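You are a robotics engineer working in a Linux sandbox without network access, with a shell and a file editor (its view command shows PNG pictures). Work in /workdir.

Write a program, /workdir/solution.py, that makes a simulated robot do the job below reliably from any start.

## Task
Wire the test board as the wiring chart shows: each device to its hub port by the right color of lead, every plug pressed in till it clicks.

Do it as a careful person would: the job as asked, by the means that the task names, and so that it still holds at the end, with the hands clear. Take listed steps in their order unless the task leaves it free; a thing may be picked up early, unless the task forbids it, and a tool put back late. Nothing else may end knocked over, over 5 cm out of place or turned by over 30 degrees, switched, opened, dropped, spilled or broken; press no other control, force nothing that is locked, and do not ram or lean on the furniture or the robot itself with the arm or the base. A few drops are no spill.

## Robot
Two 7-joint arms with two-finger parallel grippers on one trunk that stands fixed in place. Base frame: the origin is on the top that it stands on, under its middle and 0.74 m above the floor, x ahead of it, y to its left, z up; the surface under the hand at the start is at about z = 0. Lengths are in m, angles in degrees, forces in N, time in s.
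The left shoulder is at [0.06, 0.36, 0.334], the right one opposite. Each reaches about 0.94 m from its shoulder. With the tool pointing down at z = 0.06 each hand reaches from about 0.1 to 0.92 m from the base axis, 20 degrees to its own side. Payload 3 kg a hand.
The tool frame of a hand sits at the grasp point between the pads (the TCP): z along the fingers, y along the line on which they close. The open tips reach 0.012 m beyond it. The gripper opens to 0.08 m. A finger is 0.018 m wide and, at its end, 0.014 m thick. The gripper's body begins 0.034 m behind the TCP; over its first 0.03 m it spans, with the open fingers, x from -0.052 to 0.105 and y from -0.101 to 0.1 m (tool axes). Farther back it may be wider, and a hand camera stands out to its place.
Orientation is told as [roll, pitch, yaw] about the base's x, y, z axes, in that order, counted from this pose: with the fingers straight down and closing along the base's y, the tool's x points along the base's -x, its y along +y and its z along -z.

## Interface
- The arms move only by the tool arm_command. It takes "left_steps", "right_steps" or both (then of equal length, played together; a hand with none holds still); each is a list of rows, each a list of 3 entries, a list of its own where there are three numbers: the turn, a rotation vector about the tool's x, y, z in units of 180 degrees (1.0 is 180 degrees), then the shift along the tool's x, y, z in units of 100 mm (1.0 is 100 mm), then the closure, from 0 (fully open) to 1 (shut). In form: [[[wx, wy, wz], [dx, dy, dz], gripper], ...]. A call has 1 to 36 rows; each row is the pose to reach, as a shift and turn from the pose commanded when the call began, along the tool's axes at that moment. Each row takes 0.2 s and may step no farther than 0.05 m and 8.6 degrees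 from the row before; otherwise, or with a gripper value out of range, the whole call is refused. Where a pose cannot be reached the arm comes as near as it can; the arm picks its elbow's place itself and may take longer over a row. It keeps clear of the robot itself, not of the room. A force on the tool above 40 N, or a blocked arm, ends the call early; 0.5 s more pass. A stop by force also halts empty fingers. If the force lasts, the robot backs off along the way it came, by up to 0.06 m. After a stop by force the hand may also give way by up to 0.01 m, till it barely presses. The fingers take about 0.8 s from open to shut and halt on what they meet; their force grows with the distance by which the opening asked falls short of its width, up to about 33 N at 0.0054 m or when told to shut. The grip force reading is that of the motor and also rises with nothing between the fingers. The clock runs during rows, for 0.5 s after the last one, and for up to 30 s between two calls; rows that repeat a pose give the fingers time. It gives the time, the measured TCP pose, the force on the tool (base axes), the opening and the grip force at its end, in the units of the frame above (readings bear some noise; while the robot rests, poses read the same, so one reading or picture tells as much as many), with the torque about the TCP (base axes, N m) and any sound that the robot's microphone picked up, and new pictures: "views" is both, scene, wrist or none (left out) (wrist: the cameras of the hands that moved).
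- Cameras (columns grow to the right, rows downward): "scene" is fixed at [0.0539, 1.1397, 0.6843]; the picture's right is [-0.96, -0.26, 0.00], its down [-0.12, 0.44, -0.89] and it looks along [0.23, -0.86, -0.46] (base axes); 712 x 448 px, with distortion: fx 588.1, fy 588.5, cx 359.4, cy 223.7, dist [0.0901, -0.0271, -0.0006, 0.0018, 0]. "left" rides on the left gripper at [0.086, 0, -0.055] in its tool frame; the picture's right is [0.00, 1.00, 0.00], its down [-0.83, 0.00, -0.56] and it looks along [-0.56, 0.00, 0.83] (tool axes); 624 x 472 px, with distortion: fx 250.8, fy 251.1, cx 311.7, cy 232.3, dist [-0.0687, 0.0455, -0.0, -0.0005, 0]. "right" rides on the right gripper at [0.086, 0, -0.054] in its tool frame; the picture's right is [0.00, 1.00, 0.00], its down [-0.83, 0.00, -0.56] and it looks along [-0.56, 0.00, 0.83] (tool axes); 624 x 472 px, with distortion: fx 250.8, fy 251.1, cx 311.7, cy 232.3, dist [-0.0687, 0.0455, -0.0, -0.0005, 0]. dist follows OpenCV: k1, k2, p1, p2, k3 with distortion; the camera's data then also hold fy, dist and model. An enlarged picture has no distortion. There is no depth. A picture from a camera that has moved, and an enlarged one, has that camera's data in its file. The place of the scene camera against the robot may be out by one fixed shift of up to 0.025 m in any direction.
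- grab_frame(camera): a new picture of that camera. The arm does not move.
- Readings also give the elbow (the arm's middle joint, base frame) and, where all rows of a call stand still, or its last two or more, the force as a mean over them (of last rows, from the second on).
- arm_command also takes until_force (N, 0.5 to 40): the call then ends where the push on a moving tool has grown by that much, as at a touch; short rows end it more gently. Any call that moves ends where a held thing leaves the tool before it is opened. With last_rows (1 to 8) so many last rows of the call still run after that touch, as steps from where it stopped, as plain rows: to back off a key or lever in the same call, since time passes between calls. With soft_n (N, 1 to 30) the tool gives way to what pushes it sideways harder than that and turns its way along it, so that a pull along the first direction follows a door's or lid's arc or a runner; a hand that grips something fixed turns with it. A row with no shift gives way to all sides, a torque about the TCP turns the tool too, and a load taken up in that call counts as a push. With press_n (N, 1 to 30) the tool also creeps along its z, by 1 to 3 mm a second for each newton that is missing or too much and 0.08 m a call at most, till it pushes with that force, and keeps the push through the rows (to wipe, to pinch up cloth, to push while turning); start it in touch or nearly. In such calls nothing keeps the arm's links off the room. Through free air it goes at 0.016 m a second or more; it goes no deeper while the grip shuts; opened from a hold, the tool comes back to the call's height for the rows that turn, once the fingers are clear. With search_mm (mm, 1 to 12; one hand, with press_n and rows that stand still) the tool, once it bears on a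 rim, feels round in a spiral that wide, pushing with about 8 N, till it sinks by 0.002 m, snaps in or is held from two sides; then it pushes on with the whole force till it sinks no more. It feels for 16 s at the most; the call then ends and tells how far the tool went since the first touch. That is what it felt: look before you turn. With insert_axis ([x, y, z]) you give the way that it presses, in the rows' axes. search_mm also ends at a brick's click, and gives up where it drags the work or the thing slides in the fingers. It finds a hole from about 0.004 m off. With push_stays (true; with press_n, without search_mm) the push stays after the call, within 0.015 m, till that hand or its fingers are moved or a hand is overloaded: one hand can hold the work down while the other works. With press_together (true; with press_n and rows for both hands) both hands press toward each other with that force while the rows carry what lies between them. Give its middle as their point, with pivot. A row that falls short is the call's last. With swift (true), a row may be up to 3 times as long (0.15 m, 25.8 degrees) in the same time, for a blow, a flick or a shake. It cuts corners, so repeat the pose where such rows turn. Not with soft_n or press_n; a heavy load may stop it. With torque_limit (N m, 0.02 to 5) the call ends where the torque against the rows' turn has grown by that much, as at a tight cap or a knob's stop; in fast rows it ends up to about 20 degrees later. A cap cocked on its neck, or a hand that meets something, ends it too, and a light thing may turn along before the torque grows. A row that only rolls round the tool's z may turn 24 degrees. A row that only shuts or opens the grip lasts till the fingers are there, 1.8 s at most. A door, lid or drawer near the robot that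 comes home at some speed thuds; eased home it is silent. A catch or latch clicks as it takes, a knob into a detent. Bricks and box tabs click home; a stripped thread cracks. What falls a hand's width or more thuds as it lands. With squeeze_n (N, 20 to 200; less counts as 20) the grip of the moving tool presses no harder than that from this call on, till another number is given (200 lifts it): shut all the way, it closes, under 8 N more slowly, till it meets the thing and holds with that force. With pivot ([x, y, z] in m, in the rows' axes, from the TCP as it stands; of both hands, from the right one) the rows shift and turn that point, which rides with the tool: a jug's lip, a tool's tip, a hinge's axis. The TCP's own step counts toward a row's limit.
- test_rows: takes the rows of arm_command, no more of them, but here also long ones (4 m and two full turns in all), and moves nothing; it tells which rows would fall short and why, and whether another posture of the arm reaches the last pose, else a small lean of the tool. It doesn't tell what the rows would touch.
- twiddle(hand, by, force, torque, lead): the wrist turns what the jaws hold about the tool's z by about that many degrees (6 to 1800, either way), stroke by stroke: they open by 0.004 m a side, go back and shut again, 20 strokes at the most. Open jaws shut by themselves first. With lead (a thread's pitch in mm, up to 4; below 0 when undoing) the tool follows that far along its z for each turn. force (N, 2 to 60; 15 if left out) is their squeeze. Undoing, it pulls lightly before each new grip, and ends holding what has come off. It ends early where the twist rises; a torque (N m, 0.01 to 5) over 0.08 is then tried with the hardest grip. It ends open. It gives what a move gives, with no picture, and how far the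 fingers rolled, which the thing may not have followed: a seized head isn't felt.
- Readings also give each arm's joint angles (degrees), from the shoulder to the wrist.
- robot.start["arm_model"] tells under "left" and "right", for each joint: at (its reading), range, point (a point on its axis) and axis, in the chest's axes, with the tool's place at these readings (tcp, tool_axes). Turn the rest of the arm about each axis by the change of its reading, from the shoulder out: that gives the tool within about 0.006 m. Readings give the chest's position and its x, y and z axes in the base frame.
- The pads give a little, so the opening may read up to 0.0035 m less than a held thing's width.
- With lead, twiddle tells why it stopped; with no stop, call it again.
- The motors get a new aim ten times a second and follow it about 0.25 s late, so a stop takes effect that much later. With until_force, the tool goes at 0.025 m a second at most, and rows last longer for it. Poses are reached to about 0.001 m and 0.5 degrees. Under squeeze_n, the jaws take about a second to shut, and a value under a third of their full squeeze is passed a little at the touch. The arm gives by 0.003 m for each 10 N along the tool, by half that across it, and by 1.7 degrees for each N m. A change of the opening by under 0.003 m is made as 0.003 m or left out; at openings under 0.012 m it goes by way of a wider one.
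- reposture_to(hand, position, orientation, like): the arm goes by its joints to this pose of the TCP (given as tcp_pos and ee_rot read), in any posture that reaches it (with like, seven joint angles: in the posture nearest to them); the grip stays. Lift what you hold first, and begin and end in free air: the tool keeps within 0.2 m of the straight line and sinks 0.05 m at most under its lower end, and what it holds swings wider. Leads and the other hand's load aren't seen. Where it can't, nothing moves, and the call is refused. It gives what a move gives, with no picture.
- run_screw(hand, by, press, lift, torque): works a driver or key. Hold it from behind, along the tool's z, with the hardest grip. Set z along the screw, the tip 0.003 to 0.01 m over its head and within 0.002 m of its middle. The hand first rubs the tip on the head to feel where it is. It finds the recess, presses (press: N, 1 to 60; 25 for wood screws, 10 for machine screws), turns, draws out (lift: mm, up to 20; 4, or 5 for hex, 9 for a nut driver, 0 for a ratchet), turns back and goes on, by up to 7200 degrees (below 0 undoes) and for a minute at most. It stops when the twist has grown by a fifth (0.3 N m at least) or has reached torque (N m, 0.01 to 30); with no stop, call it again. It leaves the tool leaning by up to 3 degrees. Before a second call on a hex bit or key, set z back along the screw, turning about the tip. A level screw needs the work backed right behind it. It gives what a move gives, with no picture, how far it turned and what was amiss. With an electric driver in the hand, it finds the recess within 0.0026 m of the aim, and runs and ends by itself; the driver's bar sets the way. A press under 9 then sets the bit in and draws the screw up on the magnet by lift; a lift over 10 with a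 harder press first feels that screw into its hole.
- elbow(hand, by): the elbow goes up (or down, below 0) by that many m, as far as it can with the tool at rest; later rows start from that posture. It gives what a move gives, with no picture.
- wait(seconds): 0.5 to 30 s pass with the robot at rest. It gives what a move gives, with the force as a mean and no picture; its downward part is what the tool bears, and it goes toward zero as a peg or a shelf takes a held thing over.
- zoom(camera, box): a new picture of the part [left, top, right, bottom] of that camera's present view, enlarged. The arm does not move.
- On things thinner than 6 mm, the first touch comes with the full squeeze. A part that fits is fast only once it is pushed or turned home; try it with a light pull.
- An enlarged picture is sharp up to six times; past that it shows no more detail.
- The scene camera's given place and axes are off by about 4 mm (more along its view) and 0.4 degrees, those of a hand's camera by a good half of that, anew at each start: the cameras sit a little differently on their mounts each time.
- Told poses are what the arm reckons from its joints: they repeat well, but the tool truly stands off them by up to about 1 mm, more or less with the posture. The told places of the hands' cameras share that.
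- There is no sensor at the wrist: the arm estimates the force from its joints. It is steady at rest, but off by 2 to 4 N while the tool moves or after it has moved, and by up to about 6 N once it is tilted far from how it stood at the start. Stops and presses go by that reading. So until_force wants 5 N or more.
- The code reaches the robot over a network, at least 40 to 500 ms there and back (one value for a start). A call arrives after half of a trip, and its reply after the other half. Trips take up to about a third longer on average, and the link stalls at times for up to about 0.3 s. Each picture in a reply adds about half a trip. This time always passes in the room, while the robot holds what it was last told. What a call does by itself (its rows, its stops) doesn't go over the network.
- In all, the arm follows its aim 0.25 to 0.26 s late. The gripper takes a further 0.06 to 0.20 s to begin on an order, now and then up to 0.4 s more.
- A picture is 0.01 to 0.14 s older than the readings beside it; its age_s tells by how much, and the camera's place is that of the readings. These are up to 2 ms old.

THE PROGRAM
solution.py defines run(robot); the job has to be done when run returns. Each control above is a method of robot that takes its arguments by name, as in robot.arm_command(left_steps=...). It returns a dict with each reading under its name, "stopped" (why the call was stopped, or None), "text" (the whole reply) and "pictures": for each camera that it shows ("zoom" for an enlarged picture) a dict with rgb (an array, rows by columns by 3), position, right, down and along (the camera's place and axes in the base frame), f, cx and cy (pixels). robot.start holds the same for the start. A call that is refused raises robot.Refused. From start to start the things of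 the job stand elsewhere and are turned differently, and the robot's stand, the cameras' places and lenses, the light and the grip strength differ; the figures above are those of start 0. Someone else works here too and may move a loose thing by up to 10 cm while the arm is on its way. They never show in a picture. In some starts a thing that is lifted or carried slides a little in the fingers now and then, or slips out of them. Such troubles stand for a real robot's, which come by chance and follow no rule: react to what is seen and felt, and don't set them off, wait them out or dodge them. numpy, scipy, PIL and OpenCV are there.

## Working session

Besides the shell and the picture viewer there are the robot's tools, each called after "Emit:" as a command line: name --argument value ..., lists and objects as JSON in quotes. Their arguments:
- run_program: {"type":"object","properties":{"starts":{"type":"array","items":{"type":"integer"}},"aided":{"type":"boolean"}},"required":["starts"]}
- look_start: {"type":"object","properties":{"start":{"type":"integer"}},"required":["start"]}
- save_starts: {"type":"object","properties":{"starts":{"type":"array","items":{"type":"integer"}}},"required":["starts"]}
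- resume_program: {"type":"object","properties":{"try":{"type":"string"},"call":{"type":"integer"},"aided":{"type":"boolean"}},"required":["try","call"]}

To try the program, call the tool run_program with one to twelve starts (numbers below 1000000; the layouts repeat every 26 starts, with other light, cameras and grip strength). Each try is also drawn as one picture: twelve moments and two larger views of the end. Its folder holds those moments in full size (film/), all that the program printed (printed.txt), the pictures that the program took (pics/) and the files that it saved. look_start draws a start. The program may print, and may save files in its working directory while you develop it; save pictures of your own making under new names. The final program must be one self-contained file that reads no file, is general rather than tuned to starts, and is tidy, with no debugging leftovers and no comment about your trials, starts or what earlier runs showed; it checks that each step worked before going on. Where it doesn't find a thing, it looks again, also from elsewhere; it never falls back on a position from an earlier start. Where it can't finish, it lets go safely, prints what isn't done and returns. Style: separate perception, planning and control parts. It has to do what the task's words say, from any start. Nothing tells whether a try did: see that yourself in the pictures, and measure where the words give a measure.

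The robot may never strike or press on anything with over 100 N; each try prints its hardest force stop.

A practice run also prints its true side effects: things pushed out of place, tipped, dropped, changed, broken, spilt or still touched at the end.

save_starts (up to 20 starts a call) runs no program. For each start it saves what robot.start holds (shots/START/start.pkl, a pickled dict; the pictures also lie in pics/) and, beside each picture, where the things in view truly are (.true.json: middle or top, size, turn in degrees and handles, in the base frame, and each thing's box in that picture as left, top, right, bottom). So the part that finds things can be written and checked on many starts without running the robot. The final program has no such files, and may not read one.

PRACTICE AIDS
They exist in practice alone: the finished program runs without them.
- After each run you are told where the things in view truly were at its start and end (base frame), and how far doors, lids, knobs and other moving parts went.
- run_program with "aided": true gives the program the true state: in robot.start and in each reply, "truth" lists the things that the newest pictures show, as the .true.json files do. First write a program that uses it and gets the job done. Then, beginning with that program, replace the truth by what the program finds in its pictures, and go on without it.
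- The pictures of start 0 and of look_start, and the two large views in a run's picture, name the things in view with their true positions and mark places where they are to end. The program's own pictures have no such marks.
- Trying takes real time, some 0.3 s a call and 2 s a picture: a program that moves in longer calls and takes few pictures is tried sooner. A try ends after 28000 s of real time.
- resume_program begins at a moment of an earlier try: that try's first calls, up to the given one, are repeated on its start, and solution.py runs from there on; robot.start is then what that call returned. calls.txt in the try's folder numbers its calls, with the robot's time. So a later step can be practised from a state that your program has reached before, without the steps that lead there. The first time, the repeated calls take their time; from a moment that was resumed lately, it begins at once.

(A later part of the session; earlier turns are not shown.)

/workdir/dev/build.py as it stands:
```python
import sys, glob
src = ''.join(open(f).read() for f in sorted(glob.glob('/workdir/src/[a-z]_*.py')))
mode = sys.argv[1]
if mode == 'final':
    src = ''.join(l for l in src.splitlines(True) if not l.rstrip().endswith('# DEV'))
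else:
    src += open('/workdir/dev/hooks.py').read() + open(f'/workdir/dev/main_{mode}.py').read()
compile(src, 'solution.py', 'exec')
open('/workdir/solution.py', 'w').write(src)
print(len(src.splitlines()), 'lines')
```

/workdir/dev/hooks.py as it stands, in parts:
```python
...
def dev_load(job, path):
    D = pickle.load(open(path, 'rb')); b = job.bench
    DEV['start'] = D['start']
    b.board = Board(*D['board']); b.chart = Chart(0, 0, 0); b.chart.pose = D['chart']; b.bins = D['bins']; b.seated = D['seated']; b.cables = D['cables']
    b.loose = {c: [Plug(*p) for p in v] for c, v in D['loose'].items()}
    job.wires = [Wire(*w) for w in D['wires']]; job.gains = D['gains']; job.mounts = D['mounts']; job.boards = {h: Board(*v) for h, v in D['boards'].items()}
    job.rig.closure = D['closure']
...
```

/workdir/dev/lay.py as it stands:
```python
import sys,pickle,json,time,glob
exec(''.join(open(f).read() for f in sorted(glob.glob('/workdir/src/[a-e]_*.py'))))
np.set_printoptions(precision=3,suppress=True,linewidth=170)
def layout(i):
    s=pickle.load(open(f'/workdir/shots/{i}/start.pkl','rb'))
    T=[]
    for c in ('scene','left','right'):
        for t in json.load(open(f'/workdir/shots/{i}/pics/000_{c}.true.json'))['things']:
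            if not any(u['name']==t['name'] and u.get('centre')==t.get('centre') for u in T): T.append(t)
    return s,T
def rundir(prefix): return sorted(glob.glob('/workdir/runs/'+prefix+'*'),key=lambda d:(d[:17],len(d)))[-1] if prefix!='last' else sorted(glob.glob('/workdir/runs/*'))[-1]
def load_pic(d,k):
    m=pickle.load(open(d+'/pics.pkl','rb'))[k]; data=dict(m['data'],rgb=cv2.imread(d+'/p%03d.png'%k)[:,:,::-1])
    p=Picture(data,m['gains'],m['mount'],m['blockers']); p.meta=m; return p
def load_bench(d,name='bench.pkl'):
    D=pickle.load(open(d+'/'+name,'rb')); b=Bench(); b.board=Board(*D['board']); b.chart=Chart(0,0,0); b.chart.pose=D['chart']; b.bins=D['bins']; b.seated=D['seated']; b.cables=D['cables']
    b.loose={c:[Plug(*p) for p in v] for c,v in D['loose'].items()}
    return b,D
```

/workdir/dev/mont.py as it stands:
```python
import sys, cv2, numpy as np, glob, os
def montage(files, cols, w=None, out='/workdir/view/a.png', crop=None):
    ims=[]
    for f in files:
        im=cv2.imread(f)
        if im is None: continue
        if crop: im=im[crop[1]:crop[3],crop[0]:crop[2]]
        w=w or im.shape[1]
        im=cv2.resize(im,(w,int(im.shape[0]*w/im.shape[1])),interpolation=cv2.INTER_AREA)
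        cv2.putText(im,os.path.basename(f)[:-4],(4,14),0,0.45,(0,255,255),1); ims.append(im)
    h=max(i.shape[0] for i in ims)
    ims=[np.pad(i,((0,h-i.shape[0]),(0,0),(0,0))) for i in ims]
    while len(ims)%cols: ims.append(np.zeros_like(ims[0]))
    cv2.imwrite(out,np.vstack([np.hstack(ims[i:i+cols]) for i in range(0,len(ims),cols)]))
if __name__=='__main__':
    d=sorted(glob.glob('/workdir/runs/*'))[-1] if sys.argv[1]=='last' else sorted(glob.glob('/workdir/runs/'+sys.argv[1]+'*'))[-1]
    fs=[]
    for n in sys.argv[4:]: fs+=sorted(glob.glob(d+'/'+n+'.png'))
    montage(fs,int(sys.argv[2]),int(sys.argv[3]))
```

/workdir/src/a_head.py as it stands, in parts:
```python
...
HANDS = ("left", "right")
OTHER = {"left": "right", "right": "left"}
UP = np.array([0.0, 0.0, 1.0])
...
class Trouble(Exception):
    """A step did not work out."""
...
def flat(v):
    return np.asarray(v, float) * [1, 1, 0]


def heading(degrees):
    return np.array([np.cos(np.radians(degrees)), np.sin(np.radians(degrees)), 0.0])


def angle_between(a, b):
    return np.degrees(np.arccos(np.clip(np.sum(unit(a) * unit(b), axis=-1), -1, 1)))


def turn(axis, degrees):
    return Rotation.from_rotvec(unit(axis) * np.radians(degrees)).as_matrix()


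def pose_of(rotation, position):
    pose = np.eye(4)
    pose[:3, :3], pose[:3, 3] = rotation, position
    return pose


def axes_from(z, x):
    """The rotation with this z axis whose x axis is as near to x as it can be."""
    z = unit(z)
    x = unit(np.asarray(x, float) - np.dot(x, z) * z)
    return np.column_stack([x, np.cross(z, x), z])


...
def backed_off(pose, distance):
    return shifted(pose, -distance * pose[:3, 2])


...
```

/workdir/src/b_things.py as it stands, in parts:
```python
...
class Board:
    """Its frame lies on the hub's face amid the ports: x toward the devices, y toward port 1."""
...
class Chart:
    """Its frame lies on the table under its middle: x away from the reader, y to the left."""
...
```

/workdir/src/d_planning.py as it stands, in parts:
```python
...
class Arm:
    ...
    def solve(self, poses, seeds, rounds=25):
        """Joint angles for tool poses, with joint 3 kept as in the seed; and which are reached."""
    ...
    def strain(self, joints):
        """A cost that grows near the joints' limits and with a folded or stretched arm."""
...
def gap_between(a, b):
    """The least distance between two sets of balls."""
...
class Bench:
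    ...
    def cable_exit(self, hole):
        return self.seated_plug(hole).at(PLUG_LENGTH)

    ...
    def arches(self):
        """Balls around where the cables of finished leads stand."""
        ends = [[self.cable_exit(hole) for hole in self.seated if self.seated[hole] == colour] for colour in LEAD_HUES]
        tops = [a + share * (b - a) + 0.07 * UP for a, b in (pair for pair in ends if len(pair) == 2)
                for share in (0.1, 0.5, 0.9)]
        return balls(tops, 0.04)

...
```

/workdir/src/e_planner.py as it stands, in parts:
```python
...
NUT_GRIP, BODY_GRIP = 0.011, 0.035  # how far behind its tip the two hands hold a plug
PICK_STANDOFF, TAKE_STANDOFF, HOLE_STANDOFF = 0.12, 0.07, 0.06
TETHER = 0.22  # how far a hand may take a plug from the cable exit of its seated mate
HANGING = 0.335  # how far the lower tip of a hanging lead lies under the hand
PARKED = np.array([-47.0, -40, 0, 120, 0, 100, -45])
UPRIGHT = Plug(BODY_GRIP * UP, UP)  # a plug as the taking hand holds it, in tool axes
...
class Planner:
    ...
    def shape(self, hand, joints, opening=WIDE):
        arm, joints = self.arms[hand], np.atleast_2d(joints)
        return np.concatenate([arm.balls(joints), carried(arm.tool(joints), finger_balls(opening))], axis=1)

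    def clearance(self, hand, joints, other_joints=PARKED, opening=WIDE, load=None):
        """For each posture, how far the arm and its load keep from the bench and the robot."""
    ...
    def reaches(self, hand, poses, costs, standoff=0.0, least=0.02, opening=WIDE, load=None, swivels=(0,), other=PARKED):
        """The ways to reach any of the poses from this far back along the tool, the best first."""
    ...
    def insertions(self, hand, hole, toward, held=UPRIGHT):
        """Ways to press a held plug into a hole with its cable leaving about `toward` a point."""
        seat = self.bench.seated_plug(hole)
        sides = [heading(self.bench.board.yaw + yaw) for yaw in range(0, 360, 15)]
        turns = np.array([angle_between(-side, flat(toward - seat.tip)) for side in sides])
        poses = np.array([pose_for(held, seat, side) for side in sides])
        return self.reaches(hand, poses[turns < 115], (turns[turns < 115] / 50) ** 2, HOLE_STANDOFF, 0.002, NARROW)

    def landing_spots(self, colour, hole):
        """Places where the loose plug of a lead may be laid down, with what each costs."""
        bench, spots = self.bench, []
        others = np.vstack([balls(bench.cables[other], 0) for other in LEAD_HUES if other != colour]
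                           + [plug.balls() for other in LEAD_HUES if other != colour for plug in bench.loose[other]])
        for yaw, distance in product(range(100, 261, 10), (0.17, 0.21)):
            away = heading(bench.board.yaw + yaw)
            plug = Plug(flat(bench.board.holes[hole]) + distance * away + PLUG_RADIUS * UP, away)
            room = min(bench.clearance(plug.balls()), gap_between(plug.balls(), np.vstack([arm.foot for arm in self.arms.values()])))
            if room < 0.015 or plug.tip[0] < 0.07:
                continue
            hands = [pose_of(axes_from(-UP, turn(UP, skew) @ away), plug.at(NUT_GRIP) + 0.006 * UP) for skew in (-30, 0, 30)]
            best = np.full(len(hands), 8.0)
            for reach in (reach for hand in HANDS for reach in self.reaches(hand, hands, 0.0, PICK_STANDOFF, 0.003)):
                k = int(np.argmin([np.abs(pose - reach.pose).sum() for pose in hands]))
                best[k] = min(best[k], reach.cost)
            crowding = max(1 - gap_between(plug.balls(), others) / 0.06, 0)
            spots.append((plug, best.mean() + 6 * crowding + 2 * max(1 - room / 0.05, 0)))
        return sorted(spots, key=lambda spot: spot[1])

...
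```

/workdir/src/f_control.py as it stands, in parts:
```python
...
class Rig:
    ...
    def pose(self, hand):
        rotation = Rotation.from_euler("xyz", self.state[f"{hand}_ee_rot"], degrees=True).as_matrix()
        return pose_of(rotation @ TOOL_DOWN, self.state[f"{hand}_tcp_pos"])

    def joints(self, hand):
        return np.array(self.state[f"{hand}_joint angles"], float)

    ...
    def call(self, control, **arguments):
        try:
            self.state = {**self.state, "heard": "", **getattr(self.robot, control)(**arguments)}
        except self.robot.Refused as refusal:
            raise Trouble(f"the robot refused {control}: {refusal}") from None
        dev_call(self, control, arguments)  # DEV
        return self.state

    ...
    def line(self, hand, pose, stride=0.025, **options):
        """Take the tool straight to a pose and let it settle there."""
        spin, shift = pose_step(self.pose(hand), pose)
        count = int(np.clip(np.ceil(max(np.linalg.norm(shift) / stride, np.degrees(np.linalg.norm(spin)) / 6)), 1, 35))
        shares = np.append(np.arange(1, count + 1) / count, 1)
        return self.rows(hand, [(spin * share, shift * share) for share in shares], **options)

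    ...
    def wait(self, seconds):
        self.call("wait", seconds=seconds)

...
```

Emit:
resume_program --try "015_start8" --call 80 --aided true

```text
start 8: the program ran to its end; ended at 151 s after 21 calls; force stops 0; side effects: tb green lead a is still touched; tb green lead is still touched; picture: runs/019_start8/film.png
truly, at the start (base frame, m): red lead middle [0.362, 0.384, 0.004]; red plug middle [0.347, 0.285, 0.008], turned -175.0 degrees; red plug middle [0.397, 0.29, 0.008], turned 6.0 degrees; yellow lead middle [0.322, -0.376, 0.004]; yellow plug middle [0.262, -0.296, 0.008], turned 22.0 degrees; yellow plug middle [0.309, -0.277, 0.008], turned -158.0 degrees; blue lead middle [0.446, -0.399, 0.004]; blue plug middle [0.413, -0.304, 0.008], turned -176.0 degrees; blue plug middle [0.463, -0.3, 0.008], turned 5.0 degrees; green lead middle [0.264, 0.354, 0.004]; green plug middle [0.253, 0.255, 0.008], turned -172.0 degrees; green plug middle [0.303, 0.262, 0.008], turned 8.0 degrees; purple lead middle [0.432, 0.373, 0.004]; purple plug middle [0.451, 0.274, 0.008], turned 26.0 degrees; purple plug middle [0.496, 0.296, 0.008], turned -154.0 degrees; wiring chart middle [0.557, -0.017, 0.133], turned -92.0 degrees
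truly, at the end (base frame, m): red lead middle [0.362, 0.384, 0.004]; red plug middle [0.347, 0.285, 0.008], turned -175.0 degrees; yellow lead middle [0.322, -0.376, 0.004]; yellow plug middle [0.262, -0.296, 0.008], turned 22.0 degrees; yellow plug middle [0.309, -0.277, 0.008], turned -158.0 degrees; blue lead middle [0.446, -0.399, 0.004]; blue plug middle [0.413, -0.304, 0.008], turned -176.0 degrees; blue plug middle [0.463, -0.3, 0.008], turned 5.0 degrees; green lead middle [0.261, -0.107, 0.095]; green plug middle [0.301, -0.053, 0.13], turned -150.0 degrees; green plug middle [0.207, -0.034, 0.012], turned 6.0 degrees; purple plug middle [0.496, 0.296, 0.008], turned -154.0 degrees; wiring chart middle [0.557, -0.017, 0.133], turned -92.0 degrees
128.9 [ 0.146 -0.144  0.385] [([0.095, -0.158, 0.131], 3, 18.0)]
[{'name': 'green lead', 'centre': [0.117, -0.166, 0.297], 'corners': [[0.096, -0.16, 0.161], [0.117, -0.182, 0.294], [0.147, -0.143, 0.404], [0.147, -0.143, 0.404]], 'top_z': 0.417}, {'name': 'green plug', 'centre': [0.146, -0.143, 0.375], 'size': [0.015, 0.015, 0.053], 'yaw': -150.0, 'tilt': 1, 'foot_top_z': [0.349, 0.402]}, {'name': 'green plug', 'centre': [0.095, -0.158, 0.131], 'size': [0.015, 0.015, 0.053], 'yaw': 18.0, 'tilt': 3, 'foot_top_z': [0.104, 0.159]}]
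130.8 [ 0.147 -0.144  0.3  ] [([0.114, -0.164, 0.044], 1, 20.0)]
132.1 [ 0.19  -0.118  0.275] [([0.11, -0.067, 0.033], 20, 13.0)]
133.6 [ 0.233 -0.094  0.255] [([0.165, -0.108, 0.027], 15, 10.0)]
135.0 [ 0.268 -0.073  0.225] [([0.182, -0.064, 0.018], 54, 57.0)]
136.3 [ 0.298 -0.056  0.18 ] [([0.211, -0.036, 0.015], 64, 17.0)]
137.4 [ 0.298 -0.056  0.181] [([0.211, -0.036, 0.014], 67, 16.0)]
138.5 [ 0.298 -0.056  0.181] [([0.211, -0.036, 0.014], 67, 16.0)]
139.5 [ 0.298 -0.056  0.181] [([0.211, -0.036, 0.014], 67, 16.0)]
140.6 [ 0.298 -0.056  0.181] [([0.211, -0.036, 0.014], 67, 16.0)]
141.7 [ 0.298 -0.056  0.181] [([0.211, -0.036, 0.014], 67, 16.0)]
142.7 [ 0.298 -0.056  0.181] [([0.211, -0.036, 0.014], 67, 16.0)]
144.2 [ 0.302 -0.054  0.139] [([0.207, -0.035, 0.012], 72, 7.0)]
145.3 [ 0.302 -0.054  0.14 ] [([0.207, -0.034, 0.012], 73, 6.0)]
146.4 [ 0.302 -0.054  0.14 ] [([0.207, -0.034, 0.012], 72, 6.0)]
147.4 [ 0.302 -0.054  0.14 ] [([0.207, -0.034, 0.012], 72, 6.0)]
148.5 [ 0.302 -0.054  0.14 ] [([0.207, -0.034, 0.012], 72, 6.0)]
149.6 [ 0.302 -0.054  0.14 ] [([0.207, -0.034, 0.012], 72, 6.0)]
150.7 [ 0.302 -0.054  0.14 ] [([0.207, -0.034, 0.012], 72, 6.0)]
Not done: end
calls 21 pics 0 cpu 0 seated 1
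```

```bash
cd /workdir && python3 dev/mont.py 015_start8 3 520 p013 p014 p016 p017 p019 p020
```

```text
(no output)
```

View /workdir/view/a.png

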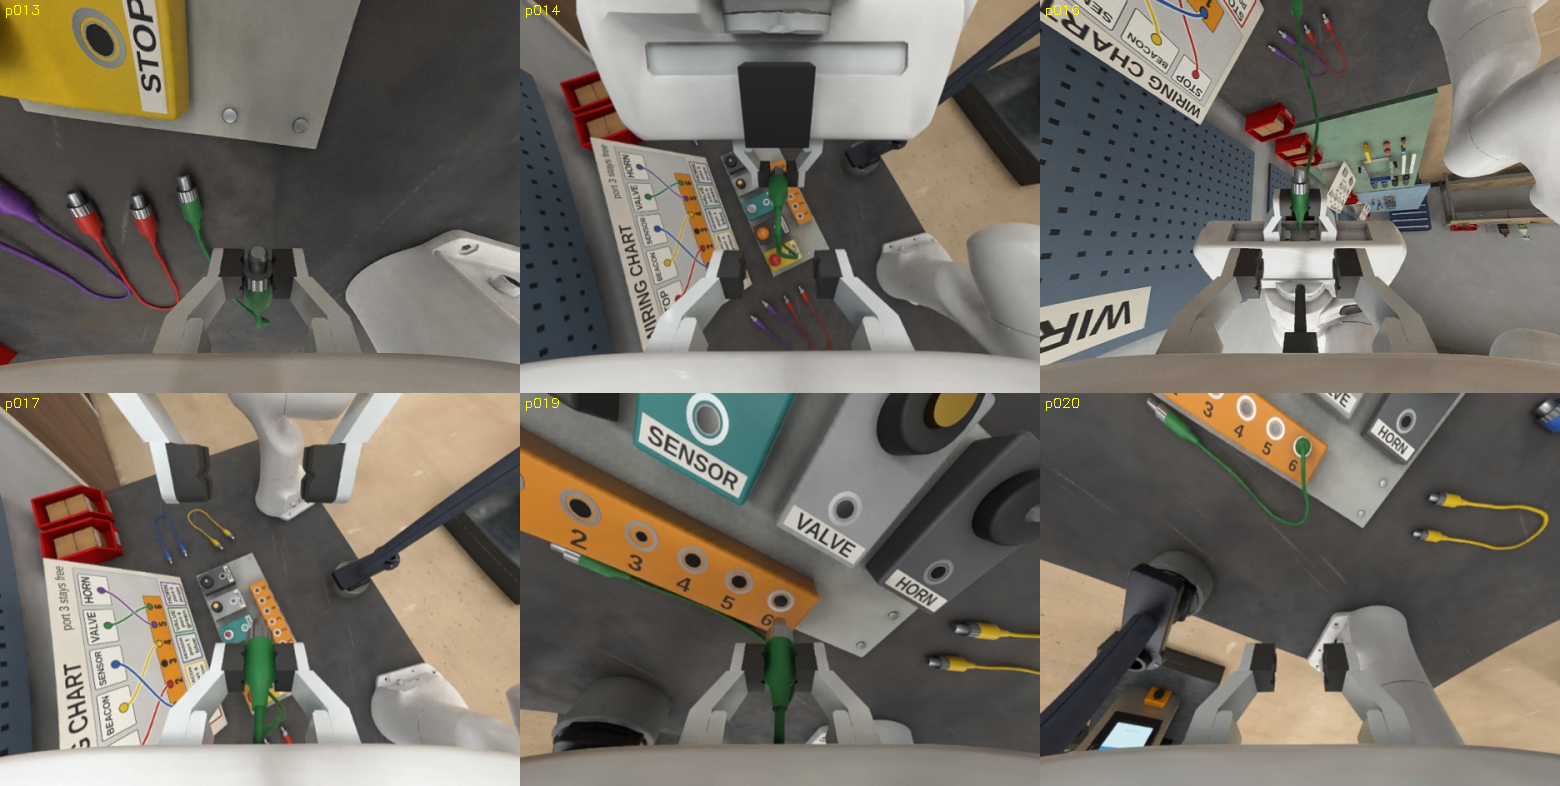

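```bash
cd /workdir && cat > dev/main_x.py <<'EOF'
def dev_main(job):
    dev_load(job, '/workdir/runs/015_start8/bench.pkl')
    rig = job.rig; rig.closure['left'] = 1
    def show(r):
        t = r.get('truth'); t = t['things'] if isinstance(t, dict) else t
        print('%.1f' % rig.state['time'], rig.pose('left')[:3, 3].round(3), [(x['centre'], x['tilt'], x['yaw']) for x in sorted([x for x in t if x['name'] == 'green plug'], key=lambda x: x['centre'][2])[:1]], [x['centre'] for x in t if x['name'] == 'green lead'])
    r = rig.call('grab_frame', camera='left'); show(r)
    start = rig.pose('left'); end = np.array([0.258, -0.079, 0]); u = end - flat(start[:3, 3])
    for rep in range(3):
        R = turn(UP, (0, 45, -45)[rep]) @ start[:3, :3]
        show(rig.line('left', pose_of(R, flat(start[:3, 3]) + 0.31 * UP), stride=0.012))
        rig.wait(3)
        for d, z in ((0, 0.26), (0, 0.22), (0.3, 0.18), (0.7, 0.14), (1, 0.12), (1, 0.085)):
            show(rig.line('left', pose_of(R, flat(start[:3, 3]) + d * u + z * UP), stride=0.012))
        rig.line('left', pose_of(R, flat(start[:3, 3]) + 0.2 * UP))
        print()
    raise Trouble('end')
EOF
python3 dev/build.py x
```

```text
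1584 lines
```

Emit:
resume_program --try "015_start8" --call 80 --aided true

```text
start 8: the program ran to its end; ended at 183 s after 28 calls; force stops 0; side effects: tb green lead a is still touched; picture: runs/020_start8/film.png
truly, at the start (base frame, m): red lead middle [0.362, 0.384, 0.004]; red plug middle [0.347, 0.285, 0.008], turned -175.0 degrees; red plug middle [0.397, 0.29, 0.008], turned 6.0 degrees; yellow lead middle [0.322, -0.376, 0.004]; yellow plug middle [0.262, -0.296, 0.008], turned 22.0 degrees; yellow plug middle [0.309, -0.277, 0.008], turned -158.0 degrees; blue lead middle [0.446, -0.399, 0.004]; blue plug middle [0.413, -0.304, 0.008], turned -176.0 degrees; blue plug middle [0.463, -0.3, 0.008], turned 5.0 degrees; green lead middle [0.264, 0.354, 0.004]; green plug middle [0.253, 0.255, 0.008], turned -172.0 degrees; green plug middle [0.303, 0.262, 0.008], turned 8.0 degrees; purple lead middle [0.432, 0.373, 0.004]; purple plug middle [0.451, 0.274, 0.008], turned 26.0 degrees; purple plug middle [0.496, 0.296, 0.008], turned -154.0 degrees; wiring chart middle [0.557, -0.017, 0.133], turned -92.0 degrees
truly, at the end (base frame, m): yellow lead middle [0.322, -0.376, 0.004]; yellow plug middle [0.262, -0.296, 0.008], turned 22.0 degrees; yellow plug middle [0.309, -0.277, 0.008], turned -158.0 degrees; blue lead middle [0.446, -0.399, 0.004]; blue plug middle [0.413, -0.304, 0.008], turned -176.0 degrees; blue plug middle [0.463, -0.3, 0.008], turned 5.0 degrees; green lead middle [0.112, -0.172, 0.127]; green plug middle [0.147, -0.142, 0.189], turned 179.0 degrees; green plug middle [0.04, -0.126, 0.012], turned 44.0 degrees; purple plug middle [0.451, 0.274, 0.008], turned 26.0 degrees; purple plug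 middle [0.496, 0.296, 0.008], turned -154.0 degrees; wiring chart middle [0.557, -0.017, 0.133], turned -92.0 degrees
128.9 [ 0.146 -0.144  0.385] [([0.095, -0.158, 0.131], 3, 18.0)] [[0.117, -0.166, 0.297]]
131.2 [ 0.147 -0.144  0.31 ] [([0.099, -0.173, 0.056], 4, 30.0)] [[0.122, -0.173, 0.222]]
136.5 [ 0.147 -0.143  0.26 ] [([0.201, -0.03, 0.048], 40, 7.0)] [[0.159, -0.12, 0.179]]
138.1 [ 0.147 -0.144  0.22 ] [([0.06, -0.235, 0.019], 51, 77.0)] [[0.135, -0.198, 0.148]]
139.9 [ 0.18  -0.125  0.18 ] [([0.059, -0.23, 0.012], 72, 111.0)] [[0.156, -0.175, 0.109]]
141.8 [ 0.226 -0.099  0.14 ] [([0.059, -0.228, 0.009], 84, 115.0)] [[0.177, -0.161, 0.081]]
143.4 [ 0.257 -0.078  0.12 ] [([0.081, -0.205, 0.008], 90, 117.0)] [[0.206, -0.141, 0.064]]
144.8 [ 0.258 -0.079  0.086] [([0.082, -0.205, 0.008], 90, 117.0)] [[0.209, -0.144, 0.042]]

149.7 [ 0.146 -0.144  0.31 ] [([0.116, -0.188, 0.055], 6, 72.0)] [[0.143, -0.179, 0.22]]
155.0 [ 0.147 -0.144  0.26 ] [([0.139, -0.172, 0.026], 17, 62.0)] [[0.16, -0.188, 0.182]]
156.6 [ 0.147 -0.143  0.22 ] [([0.147, -0.18, 0.022], 41, 50.0)] [[0.174, -0.203, 0.159]]
158.4 [ 0.18  -0.125  0.18 ] [([0.133, -0.167, 0.012], 72, 66.0)] [[0.206, -0.177, 0.119]]
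160.3 [ 0.225 -0.098  0.141] [([0.13, -0.16, 0.008], 90, 83.0)] [[0.234, -0.149, 0.08]]
161.9 [ 0.258 -0.079  0.12 ] [([0.13, -0.158, 0.008], 90, 87.0)] [[0.249, -0.136, 0.063]]
163.3 [ 0.258 -0.079  0.085] [([0.13, -0.157, 0.008], 90, 88.0)] [[0.253, -0.14, 0.045]]

168.2 [ 0.146 -0.144  0.266] [([0.098, -0.158, 0.027], 13, 40.0)] [[0.123, -0.179, 0.185]]
172.6 [ 0.146 -0.144  0.266] [([0.098, -0.158, 0.027], 13, 40.0)] [[0.123, -0.179, 0.185]]
173.3 [ 0.146 -0.144  0.266] [([0.098, -0.158, 0.027], 13, 40.0)] [[0.123, -0.179, 0.185]]
174.1 [ 0.147 -0.144  0.265] [([0.099, -0.158, 0.027], 14, 40.0)] [[0.124, -0.179, 0.184]]
177.4 [ 0.224 -0.098  0.14 ] [([0.027, -0.119, 0.008], 88, 85.0)] [[0.157, -0.126, 0.078]]
179.0 [ 0.258 -0.079  0.12 ] [([0.039, -0.11, 0.008], 90, 94.0)] [[0.179, -0.107, 0.065]]
180.4 [ 0.258 -0.08   0.085] [([0.039, -0.112, 0.008], 90, 94.0)] [[0.181, -0.11, 0.041]]

Not done: end
calls 28 pics 0 cpu 0 seated 1
```

```bash
cd /workdir
python3 - <<'EOF'
import re
s=open('/workdir/src/e_planner.py').read()
i=s.index('    def landing_spots(')
s=s[:i]+'''    def catchings(self, hand, places, fingers, costs):
        """Ways to take a hanging plug by its nut at these places, with the fingers pointing these ways."""
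        poses = [pose_of(axes_from(way, -UP), nut) for nut, way in zip(places, fingers)]
        found = self.reaches(hand, poses, costs, CATCH_STANDOFF, 0.012, swivels=(0, -30, 30))
        for reach in found:
            reach.cost += max(-gap_between(self.shape(hand, [reach.joints, reach.ready]), self.bench.arches()).min() / 0.015, 0)
        return sorted(found, key=lambda reach: reach.cost)

    def escorts(self, hand, hole, held=UPRIGHT):
        """The best way to put a plug into its hole while the other hand minds the hanging one.

        Returns its cost, the other hand's catching, this hand's postures from there on, and the insertion.
        """
        arm, catcher, seat = self.arms[hand], OTHER[hand], self.bench.board.holes[hole]
        outward = -90 if catcher == "right" else 90
        options = list(product(outward + np.arange(-90, 91, 15), (-40, -20, 0, 20, 40), (0.19, 0.215)))
        catchings = self.catchings(catcher, [flat(seat) + 0.13 * heading(yaw) + z * UP for yaw, _, z in options],
                                   [-heading(yaw + skew) for yaw, skew, _ in options],
                                   [(skew / 40) ** 2 + 20 * (z - 0.19) for _, skew, z in options])
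        insertions = self.insertions(hand, hole, None, held)
        pairs = [(catching.cost + insertion.cost + (off / 30) ** 2, catching, insertion)
                 for catching, insertion in product(catchings[:60], insertions)
                 if (off := angle_between(flat(catching.pose[:3, 3] - seat), -insertion.pose[:3, 0])) < 50]
        best = None
        for cost, catching, insertion in sorted(pairs, key=lambda pair: pair[0])[:60]:
            if best is not None and cost > best[0]:
                break
            end = backed_off(insertion.pose, HOLE_STANDOFF)
            top = pose_of(end[:3, :3], catching.pose[:3, 3] - end[:3, :3] @ HANGING_NUT)
            poses = [pose_of(end[:3, :3], top[:3, 3] + (end[:3, 3] - top[:3, 3]) * [across, across, down])
                     for across, down in ((0, 0), (0.7, 0.2), (1, 0.45), (1, 0.7))]
            path, reached = arm.solve(np.array(poses), np.tile(insertion.ready, (len(poses), 1)))
            path = np.vstack([path, insertion.ready])
            if not reached.all() or np.abs(np.diff(path, axis=0)).max() > 50:
                continue
            ways = np.vstack([path, insertion.joints])
            room = min(gap_between(self.shape(hand, ways), self.shape(catcher, joints)[0]).min() for joints in (catching.joints, catching.ready))
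            room = min(room, self.clearance(hand, path, catching.joints).min() + 0.01)
            cost += arm.strain(path).max() / 2 + 2 * max(1 - room / 0.05, 0)
            if room > 0.025 and (best is None or cost < best[0]):
                best = (cost, catching, path, insertion)
        return best
'''
s=s.replace('''HANGING = 0.335  # how far the lower tip of a hanging lead lies under the hand
''','''HANGING = 0.335  # how far the lower tip of a hanging lead lies under the hand at the most
HANGING_NUT = np.array([-0.04, 0.0, 0.271])  # where the lower plug's nut hangs under an upright one, in tool axes
''')
s=s.replace('PICK_STANDOFF, TAKE_STANDOFF, HOLE_STANDOFF = 0.12, 0.07, 0.06','PICK_STANDOFF, TAKE_STANDOFF, CATCH_STANDOFF, HOLE_STANDOFF = 0.12, 0.07, 0.07, 0.06')
s=s.replace('''        turns = np.array([angle_between(-side, flat(toward - seat.tip)) for side in sides])
''','''        turns = np.array([0.0 if toward is None else angle_between(-side, flat(toward - seat.tip)) for side in sides])
''')
open('/workdir/src/e_planner.py','w').write(s)
EOF
cat > /tmp/t4.py <<'EOF'
exec(open('/workdir/dev/lay.py').read())
import time
b,D=load_bench('/workdir/runs/012_start8')
for y0 in (0.0,0.05,-0.1):
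    b.board=Board(np.array([0.26,y0,0.034]),0)
    b.chart=Chart(0.555,y0,0)
    P=Planner(D['start'],b)
    print('y0',y0)
    for col,dev,port in D['wires']:
        for hand in HANDS:
            out=[]
            for hole,o in ((port,6+dev),(6+dev,port)):
                t=time.time(); e=P.escorts(hand,hole)
                ins=P.insertions(hand,o,b.cable_exit(hole))
                if e is None: out.append('NONE'.ljust(50))
                else:
                    c=e[1]; d=c.pose[:3,3]-b.board.holes[hole]
                    out.append('%.1f d%4.0f f%4.0f z%.2f x%4.0f q%s'%(e[0],np.degrees(np.arctan2(d[1],d[0])),np.degrees(np.arctan2(c.pose[1,2],c.pose[0,2])),c.pose[2,3],np.degrees(np.arctan2(-e[3].pose[1,0],-e[3].pose[0,0])),c.joints.round().astype(int).tolist()))
                out.append('2nd %s'%('%.1f'%ins[0].cost if ins else 'NONE'))
            print(col[:3],hand[0],' | '.join(out),'%.1fs'%(time.time()-t))
EOF
python3 /tmp/t4.py
```

```text
y0 0.0
red l 5.3 d -60 f 120 z0.19 x -60 q[17, 16, 0, 146, 77, 94, -163] | 2nd 6.2 | 11.0 d -60 f 100 z0.19 x -30 q[30, 20, 0, 140, 109, 83, -161] | 2nd 2.9 0.8s
red r 0.4 d  60 f-120 z0.19 x  60 q[1, 15, 0, 149, 62, 98, -165] | 2nd 0.9 | 1.6 d  45 f-115 z0.19 x  30 q[-42, 27, 30, 133, 49, 95, -154] | 2nd 0.2 0.3s
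yel l 1.6 d -60 f 120 z0.19 x -60 q[7, 15, 0, 148, 68, 97, -165] | 2nd 2.0 | 5.4 d -60 f 100 z0.21 x -30 q[19, 12, 0, 147, 98, 87, -159] | 2nd 0.5 0.6s
yel r 2.1 d  60 f-120 z0.19 x  60 q[12, 15, 0, 148, 72, 95, -164] | 2nd 0.8 | 2.5 d  60 f-120 z0.19 x  30 q[-34, 25, 30, 137, 52, 93, -156] | 2nd 1.1 0.3s
gre l 1.4 d -60 f 120 z0.19 x -60 q[-4, 15, 0, 148, 57, 99, -166] | 2nd 0.2 | 2.2 d -60 f 120 z0.19 x -30 q[-4, 22, 0, 136, 58, 102, -161] | 2nd 0.2 0.6s
gre r 8.0 d  60 f-120 z0.21 x  60 q[21, 13, 0, 146, 82, 93, -159] | 2nd 1.4 | 4.3 d  60 f-100 z0.21 x  45 q[19, 12, 0, 147, 98, 87, -159] | 2nd 4.8 0.4s
blu l 8.8 d -60 f 120 z0.21 x -60 q[21, 13, 0, 146, 82, 93, -159] | 2nd 0.2 | 2.0 d -60 f 100 z0.19 x -45 q[6, 15, 0, 148, 87, 91, -163] | 2nd 4.8 0.6s
blu r 0.4 d  60 f-120 z0.19 x  60 q[-4, 15, 0, 148, 57, 99, -166] | 2nd 0.2 | 1.2 d  60 f-100 z0.19 x  45 q[6, 15, 0, 148, 87, 91, -163] | 2nd 0.3 0.3s
pur l 1.4 d -60 f 120 z0.19 x -60 q[1, 15, 0, 149, 63, 98, -165] | 2nd 0.6 | 2.1 d -45 f 115 z0.19 x -30 q[-42, 27, 30, 133, 49, 95, -154] | 2nd 0.2 1.0s
pur r 4.5 d  75 f-125 z0.19 x  75 q[17, 15, 0, 149, 72, 95, -164] | 2nd 5.9 | 10.4 d  60 f-100 z0.21 x  45 q[30, 16, 0, 141, 109, 82, -158] | 2nd 2.8 1.0s
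y0 0.05
red l 10.9 d -60 f 120 z0.19 x -60 q[24, 18, 0, 144, 84, 92, -161] | 2nd NONE | NONE                                               | 2nd 6.4 0.2s
red r 0.4 d  60 f-120 z0.19 x  60 q[-7, 15, 0, 148, 55, 100, -166] | 2nd 0.9 | 1.7 d  45 f-115 z0.19 x  30 q[-48, 29, 30, 131, 43, 98, -154] | 2nd 0.2 0.4s
yel l 4.0 d -60 f 120 z0.19 x -60 q[14, 16, 0, 147, 75, 95, -163] | 2nd 4.3 | 8.9 d -60 f 100 z0.21 x -30 q[26, 14, 0, 143, 105, 84, -158] | 2nd 2.1 1.0s
yel r 0.7 d  60 f-120 z0.19 x  60 q[4, 15, 0, 149, 65, 97, -165] | 2nd 0.8 | 2.4 d  60 f-120 z0.19 x  30 q[-41, 26, 30, 136, 46, 96, -156] | 2nd 0.2 0.3s
gre l 1.5 d -60 f 120 z0.19 x -60 q[4, 15, 0, 149, 65, 97, -165] | 2nd 0.2 | 2.3 d -60 f 120 z0.19 x -30 q[3, 22, 0, 136, 65, 100, -160] | 2nd 0.2 0.6s
gre r 3.2 d  60 f-120 z0.21 x  60 q[14, 11, 0, 149, 75, 96, -160] | 2nd 0.3 | 2.5 d  60 f-100 z0.21 x  45 q[11, 11, 0, 149, 91, 90, -160] | 2nd 1.7 0.2s
blu l NONE                                               | 2nd 0.6 | 2.7 d -60 f 100 z0.19 x -45 q[14, 16, 0, 147, 94, 89, -163] | 2nd NONE 0.9s
blu r 0.6 d  60 f-120 z0.19 x  75 q[-12, 15, 0, 147, 50, 102, -167] | 2nd 0.2 | 1.2 d  60 f-100 z0.19 x  45 q[-2, 15, 0, 149, 79, 93, -164] | 2nd 0.3 0.3s
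pur l 2.2 d -60 f 120 z0.19 x -60 q[10, 15, 0, 148, 70, 96, -164] | 2nd 0.6 | 1.9 d -45 f 115 z0.19 x -30 q[-6, 23, 0, 134, 61, 102, -160] | 2nd 0.7 0.8s
pur r 1.4 d  75 f-125 z0.19 x  75 q[9, 14, 0, 151, 64, 97, -166] | 2nd 3.1 | 6.2 d  60 f-100 z0.21 x  45 q[23, 13, 0, 145, 102, 85, -159] | 2nd 0.8 0.8s
y0 -0.1
red l 1.5 d -60 f 120 z0.19 x -60 q[1, 15, 0, 149, 62, 98, -165] | 2nd 1.5 | 3.9 d -60 f 100 z0.19 x -30 q[16, 16, 0, 146, 96, 88, -163] | 2nd 0.5 0.4s
red r 4.5 d  60 f-120 z0.19 x  60 q[17, 16, 0, 146, 78, 94, -163] | 2nd 0.9 | 1.4 d  45 f-115 z0.19 x  30 q[1, 23, 0, 135, 68, 99, -159] | 2nd 2.8 0.2s
yel l 1.3 d -60 f 120 z0.19 x -60 q[-9, 15, 0, 148, 52, 101, -166] | 2nd 0.8 | 3.4 d -60 f 100 z0.21 x -30 q[3, 10, 0, 150, 83, 92, -160] | 2nd 0.4 0.3s
yel r NONE                                               | 2nd 0.8 | 2.4 d  60 f-120 z0.19 x  30 q[10, 22, 0, 135, 71, 98, -159] | 2nd NONE 0.2s
gre l 1.6 d -60 f 120 z0.19 x -60 q[-50, 19, 30, 145, 38, 98, -162] | 2nd 0.2 | 2.4 d -60 f 100 z0.19 x -30 q[-53, 20, 30, 145, 55, 92, -160] | 2nd 0.2 1.0s
gre r NONE                                               | 2nd 6.7 | 12.3 d  60 f-100 z0.21 x  45 q[33, 17, 0, 139, 111, 81, -157] | 2nd NONE 1.0s
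blu l 1.9 d -60 f 120 z0.21 x -60 q[6, 10, 0, 150, 67, 98, -162] | 2nd 0.2 | 1.8 d -60 f 100 z0.19 x -45 q[-10, 15, 0, 148, 71, 96, -164] | 2nd 0.3 0.7s
blu r 2.1 d  60 f-120 z0.19 x  60 q[12, 15, 0, 148, 73, 95, -164] | 2nd 2.2 | 4.5 d  60 f-100 z0.19 x  45 q[22, 17, 0, 144, 101, 86, -162] | 2nd 1.4 1.0s
pur l 1.3 d -60 f 120 z0.19 x -60 q[-14, 16, 0, 146, 47, 102, -167] | 2nd 0.6 | NONE                                               | 2nd 0.2 0.8s
pur r NONE                                               | 2nd NONE | NONE                                               | 2nd NONE 0.2s
```

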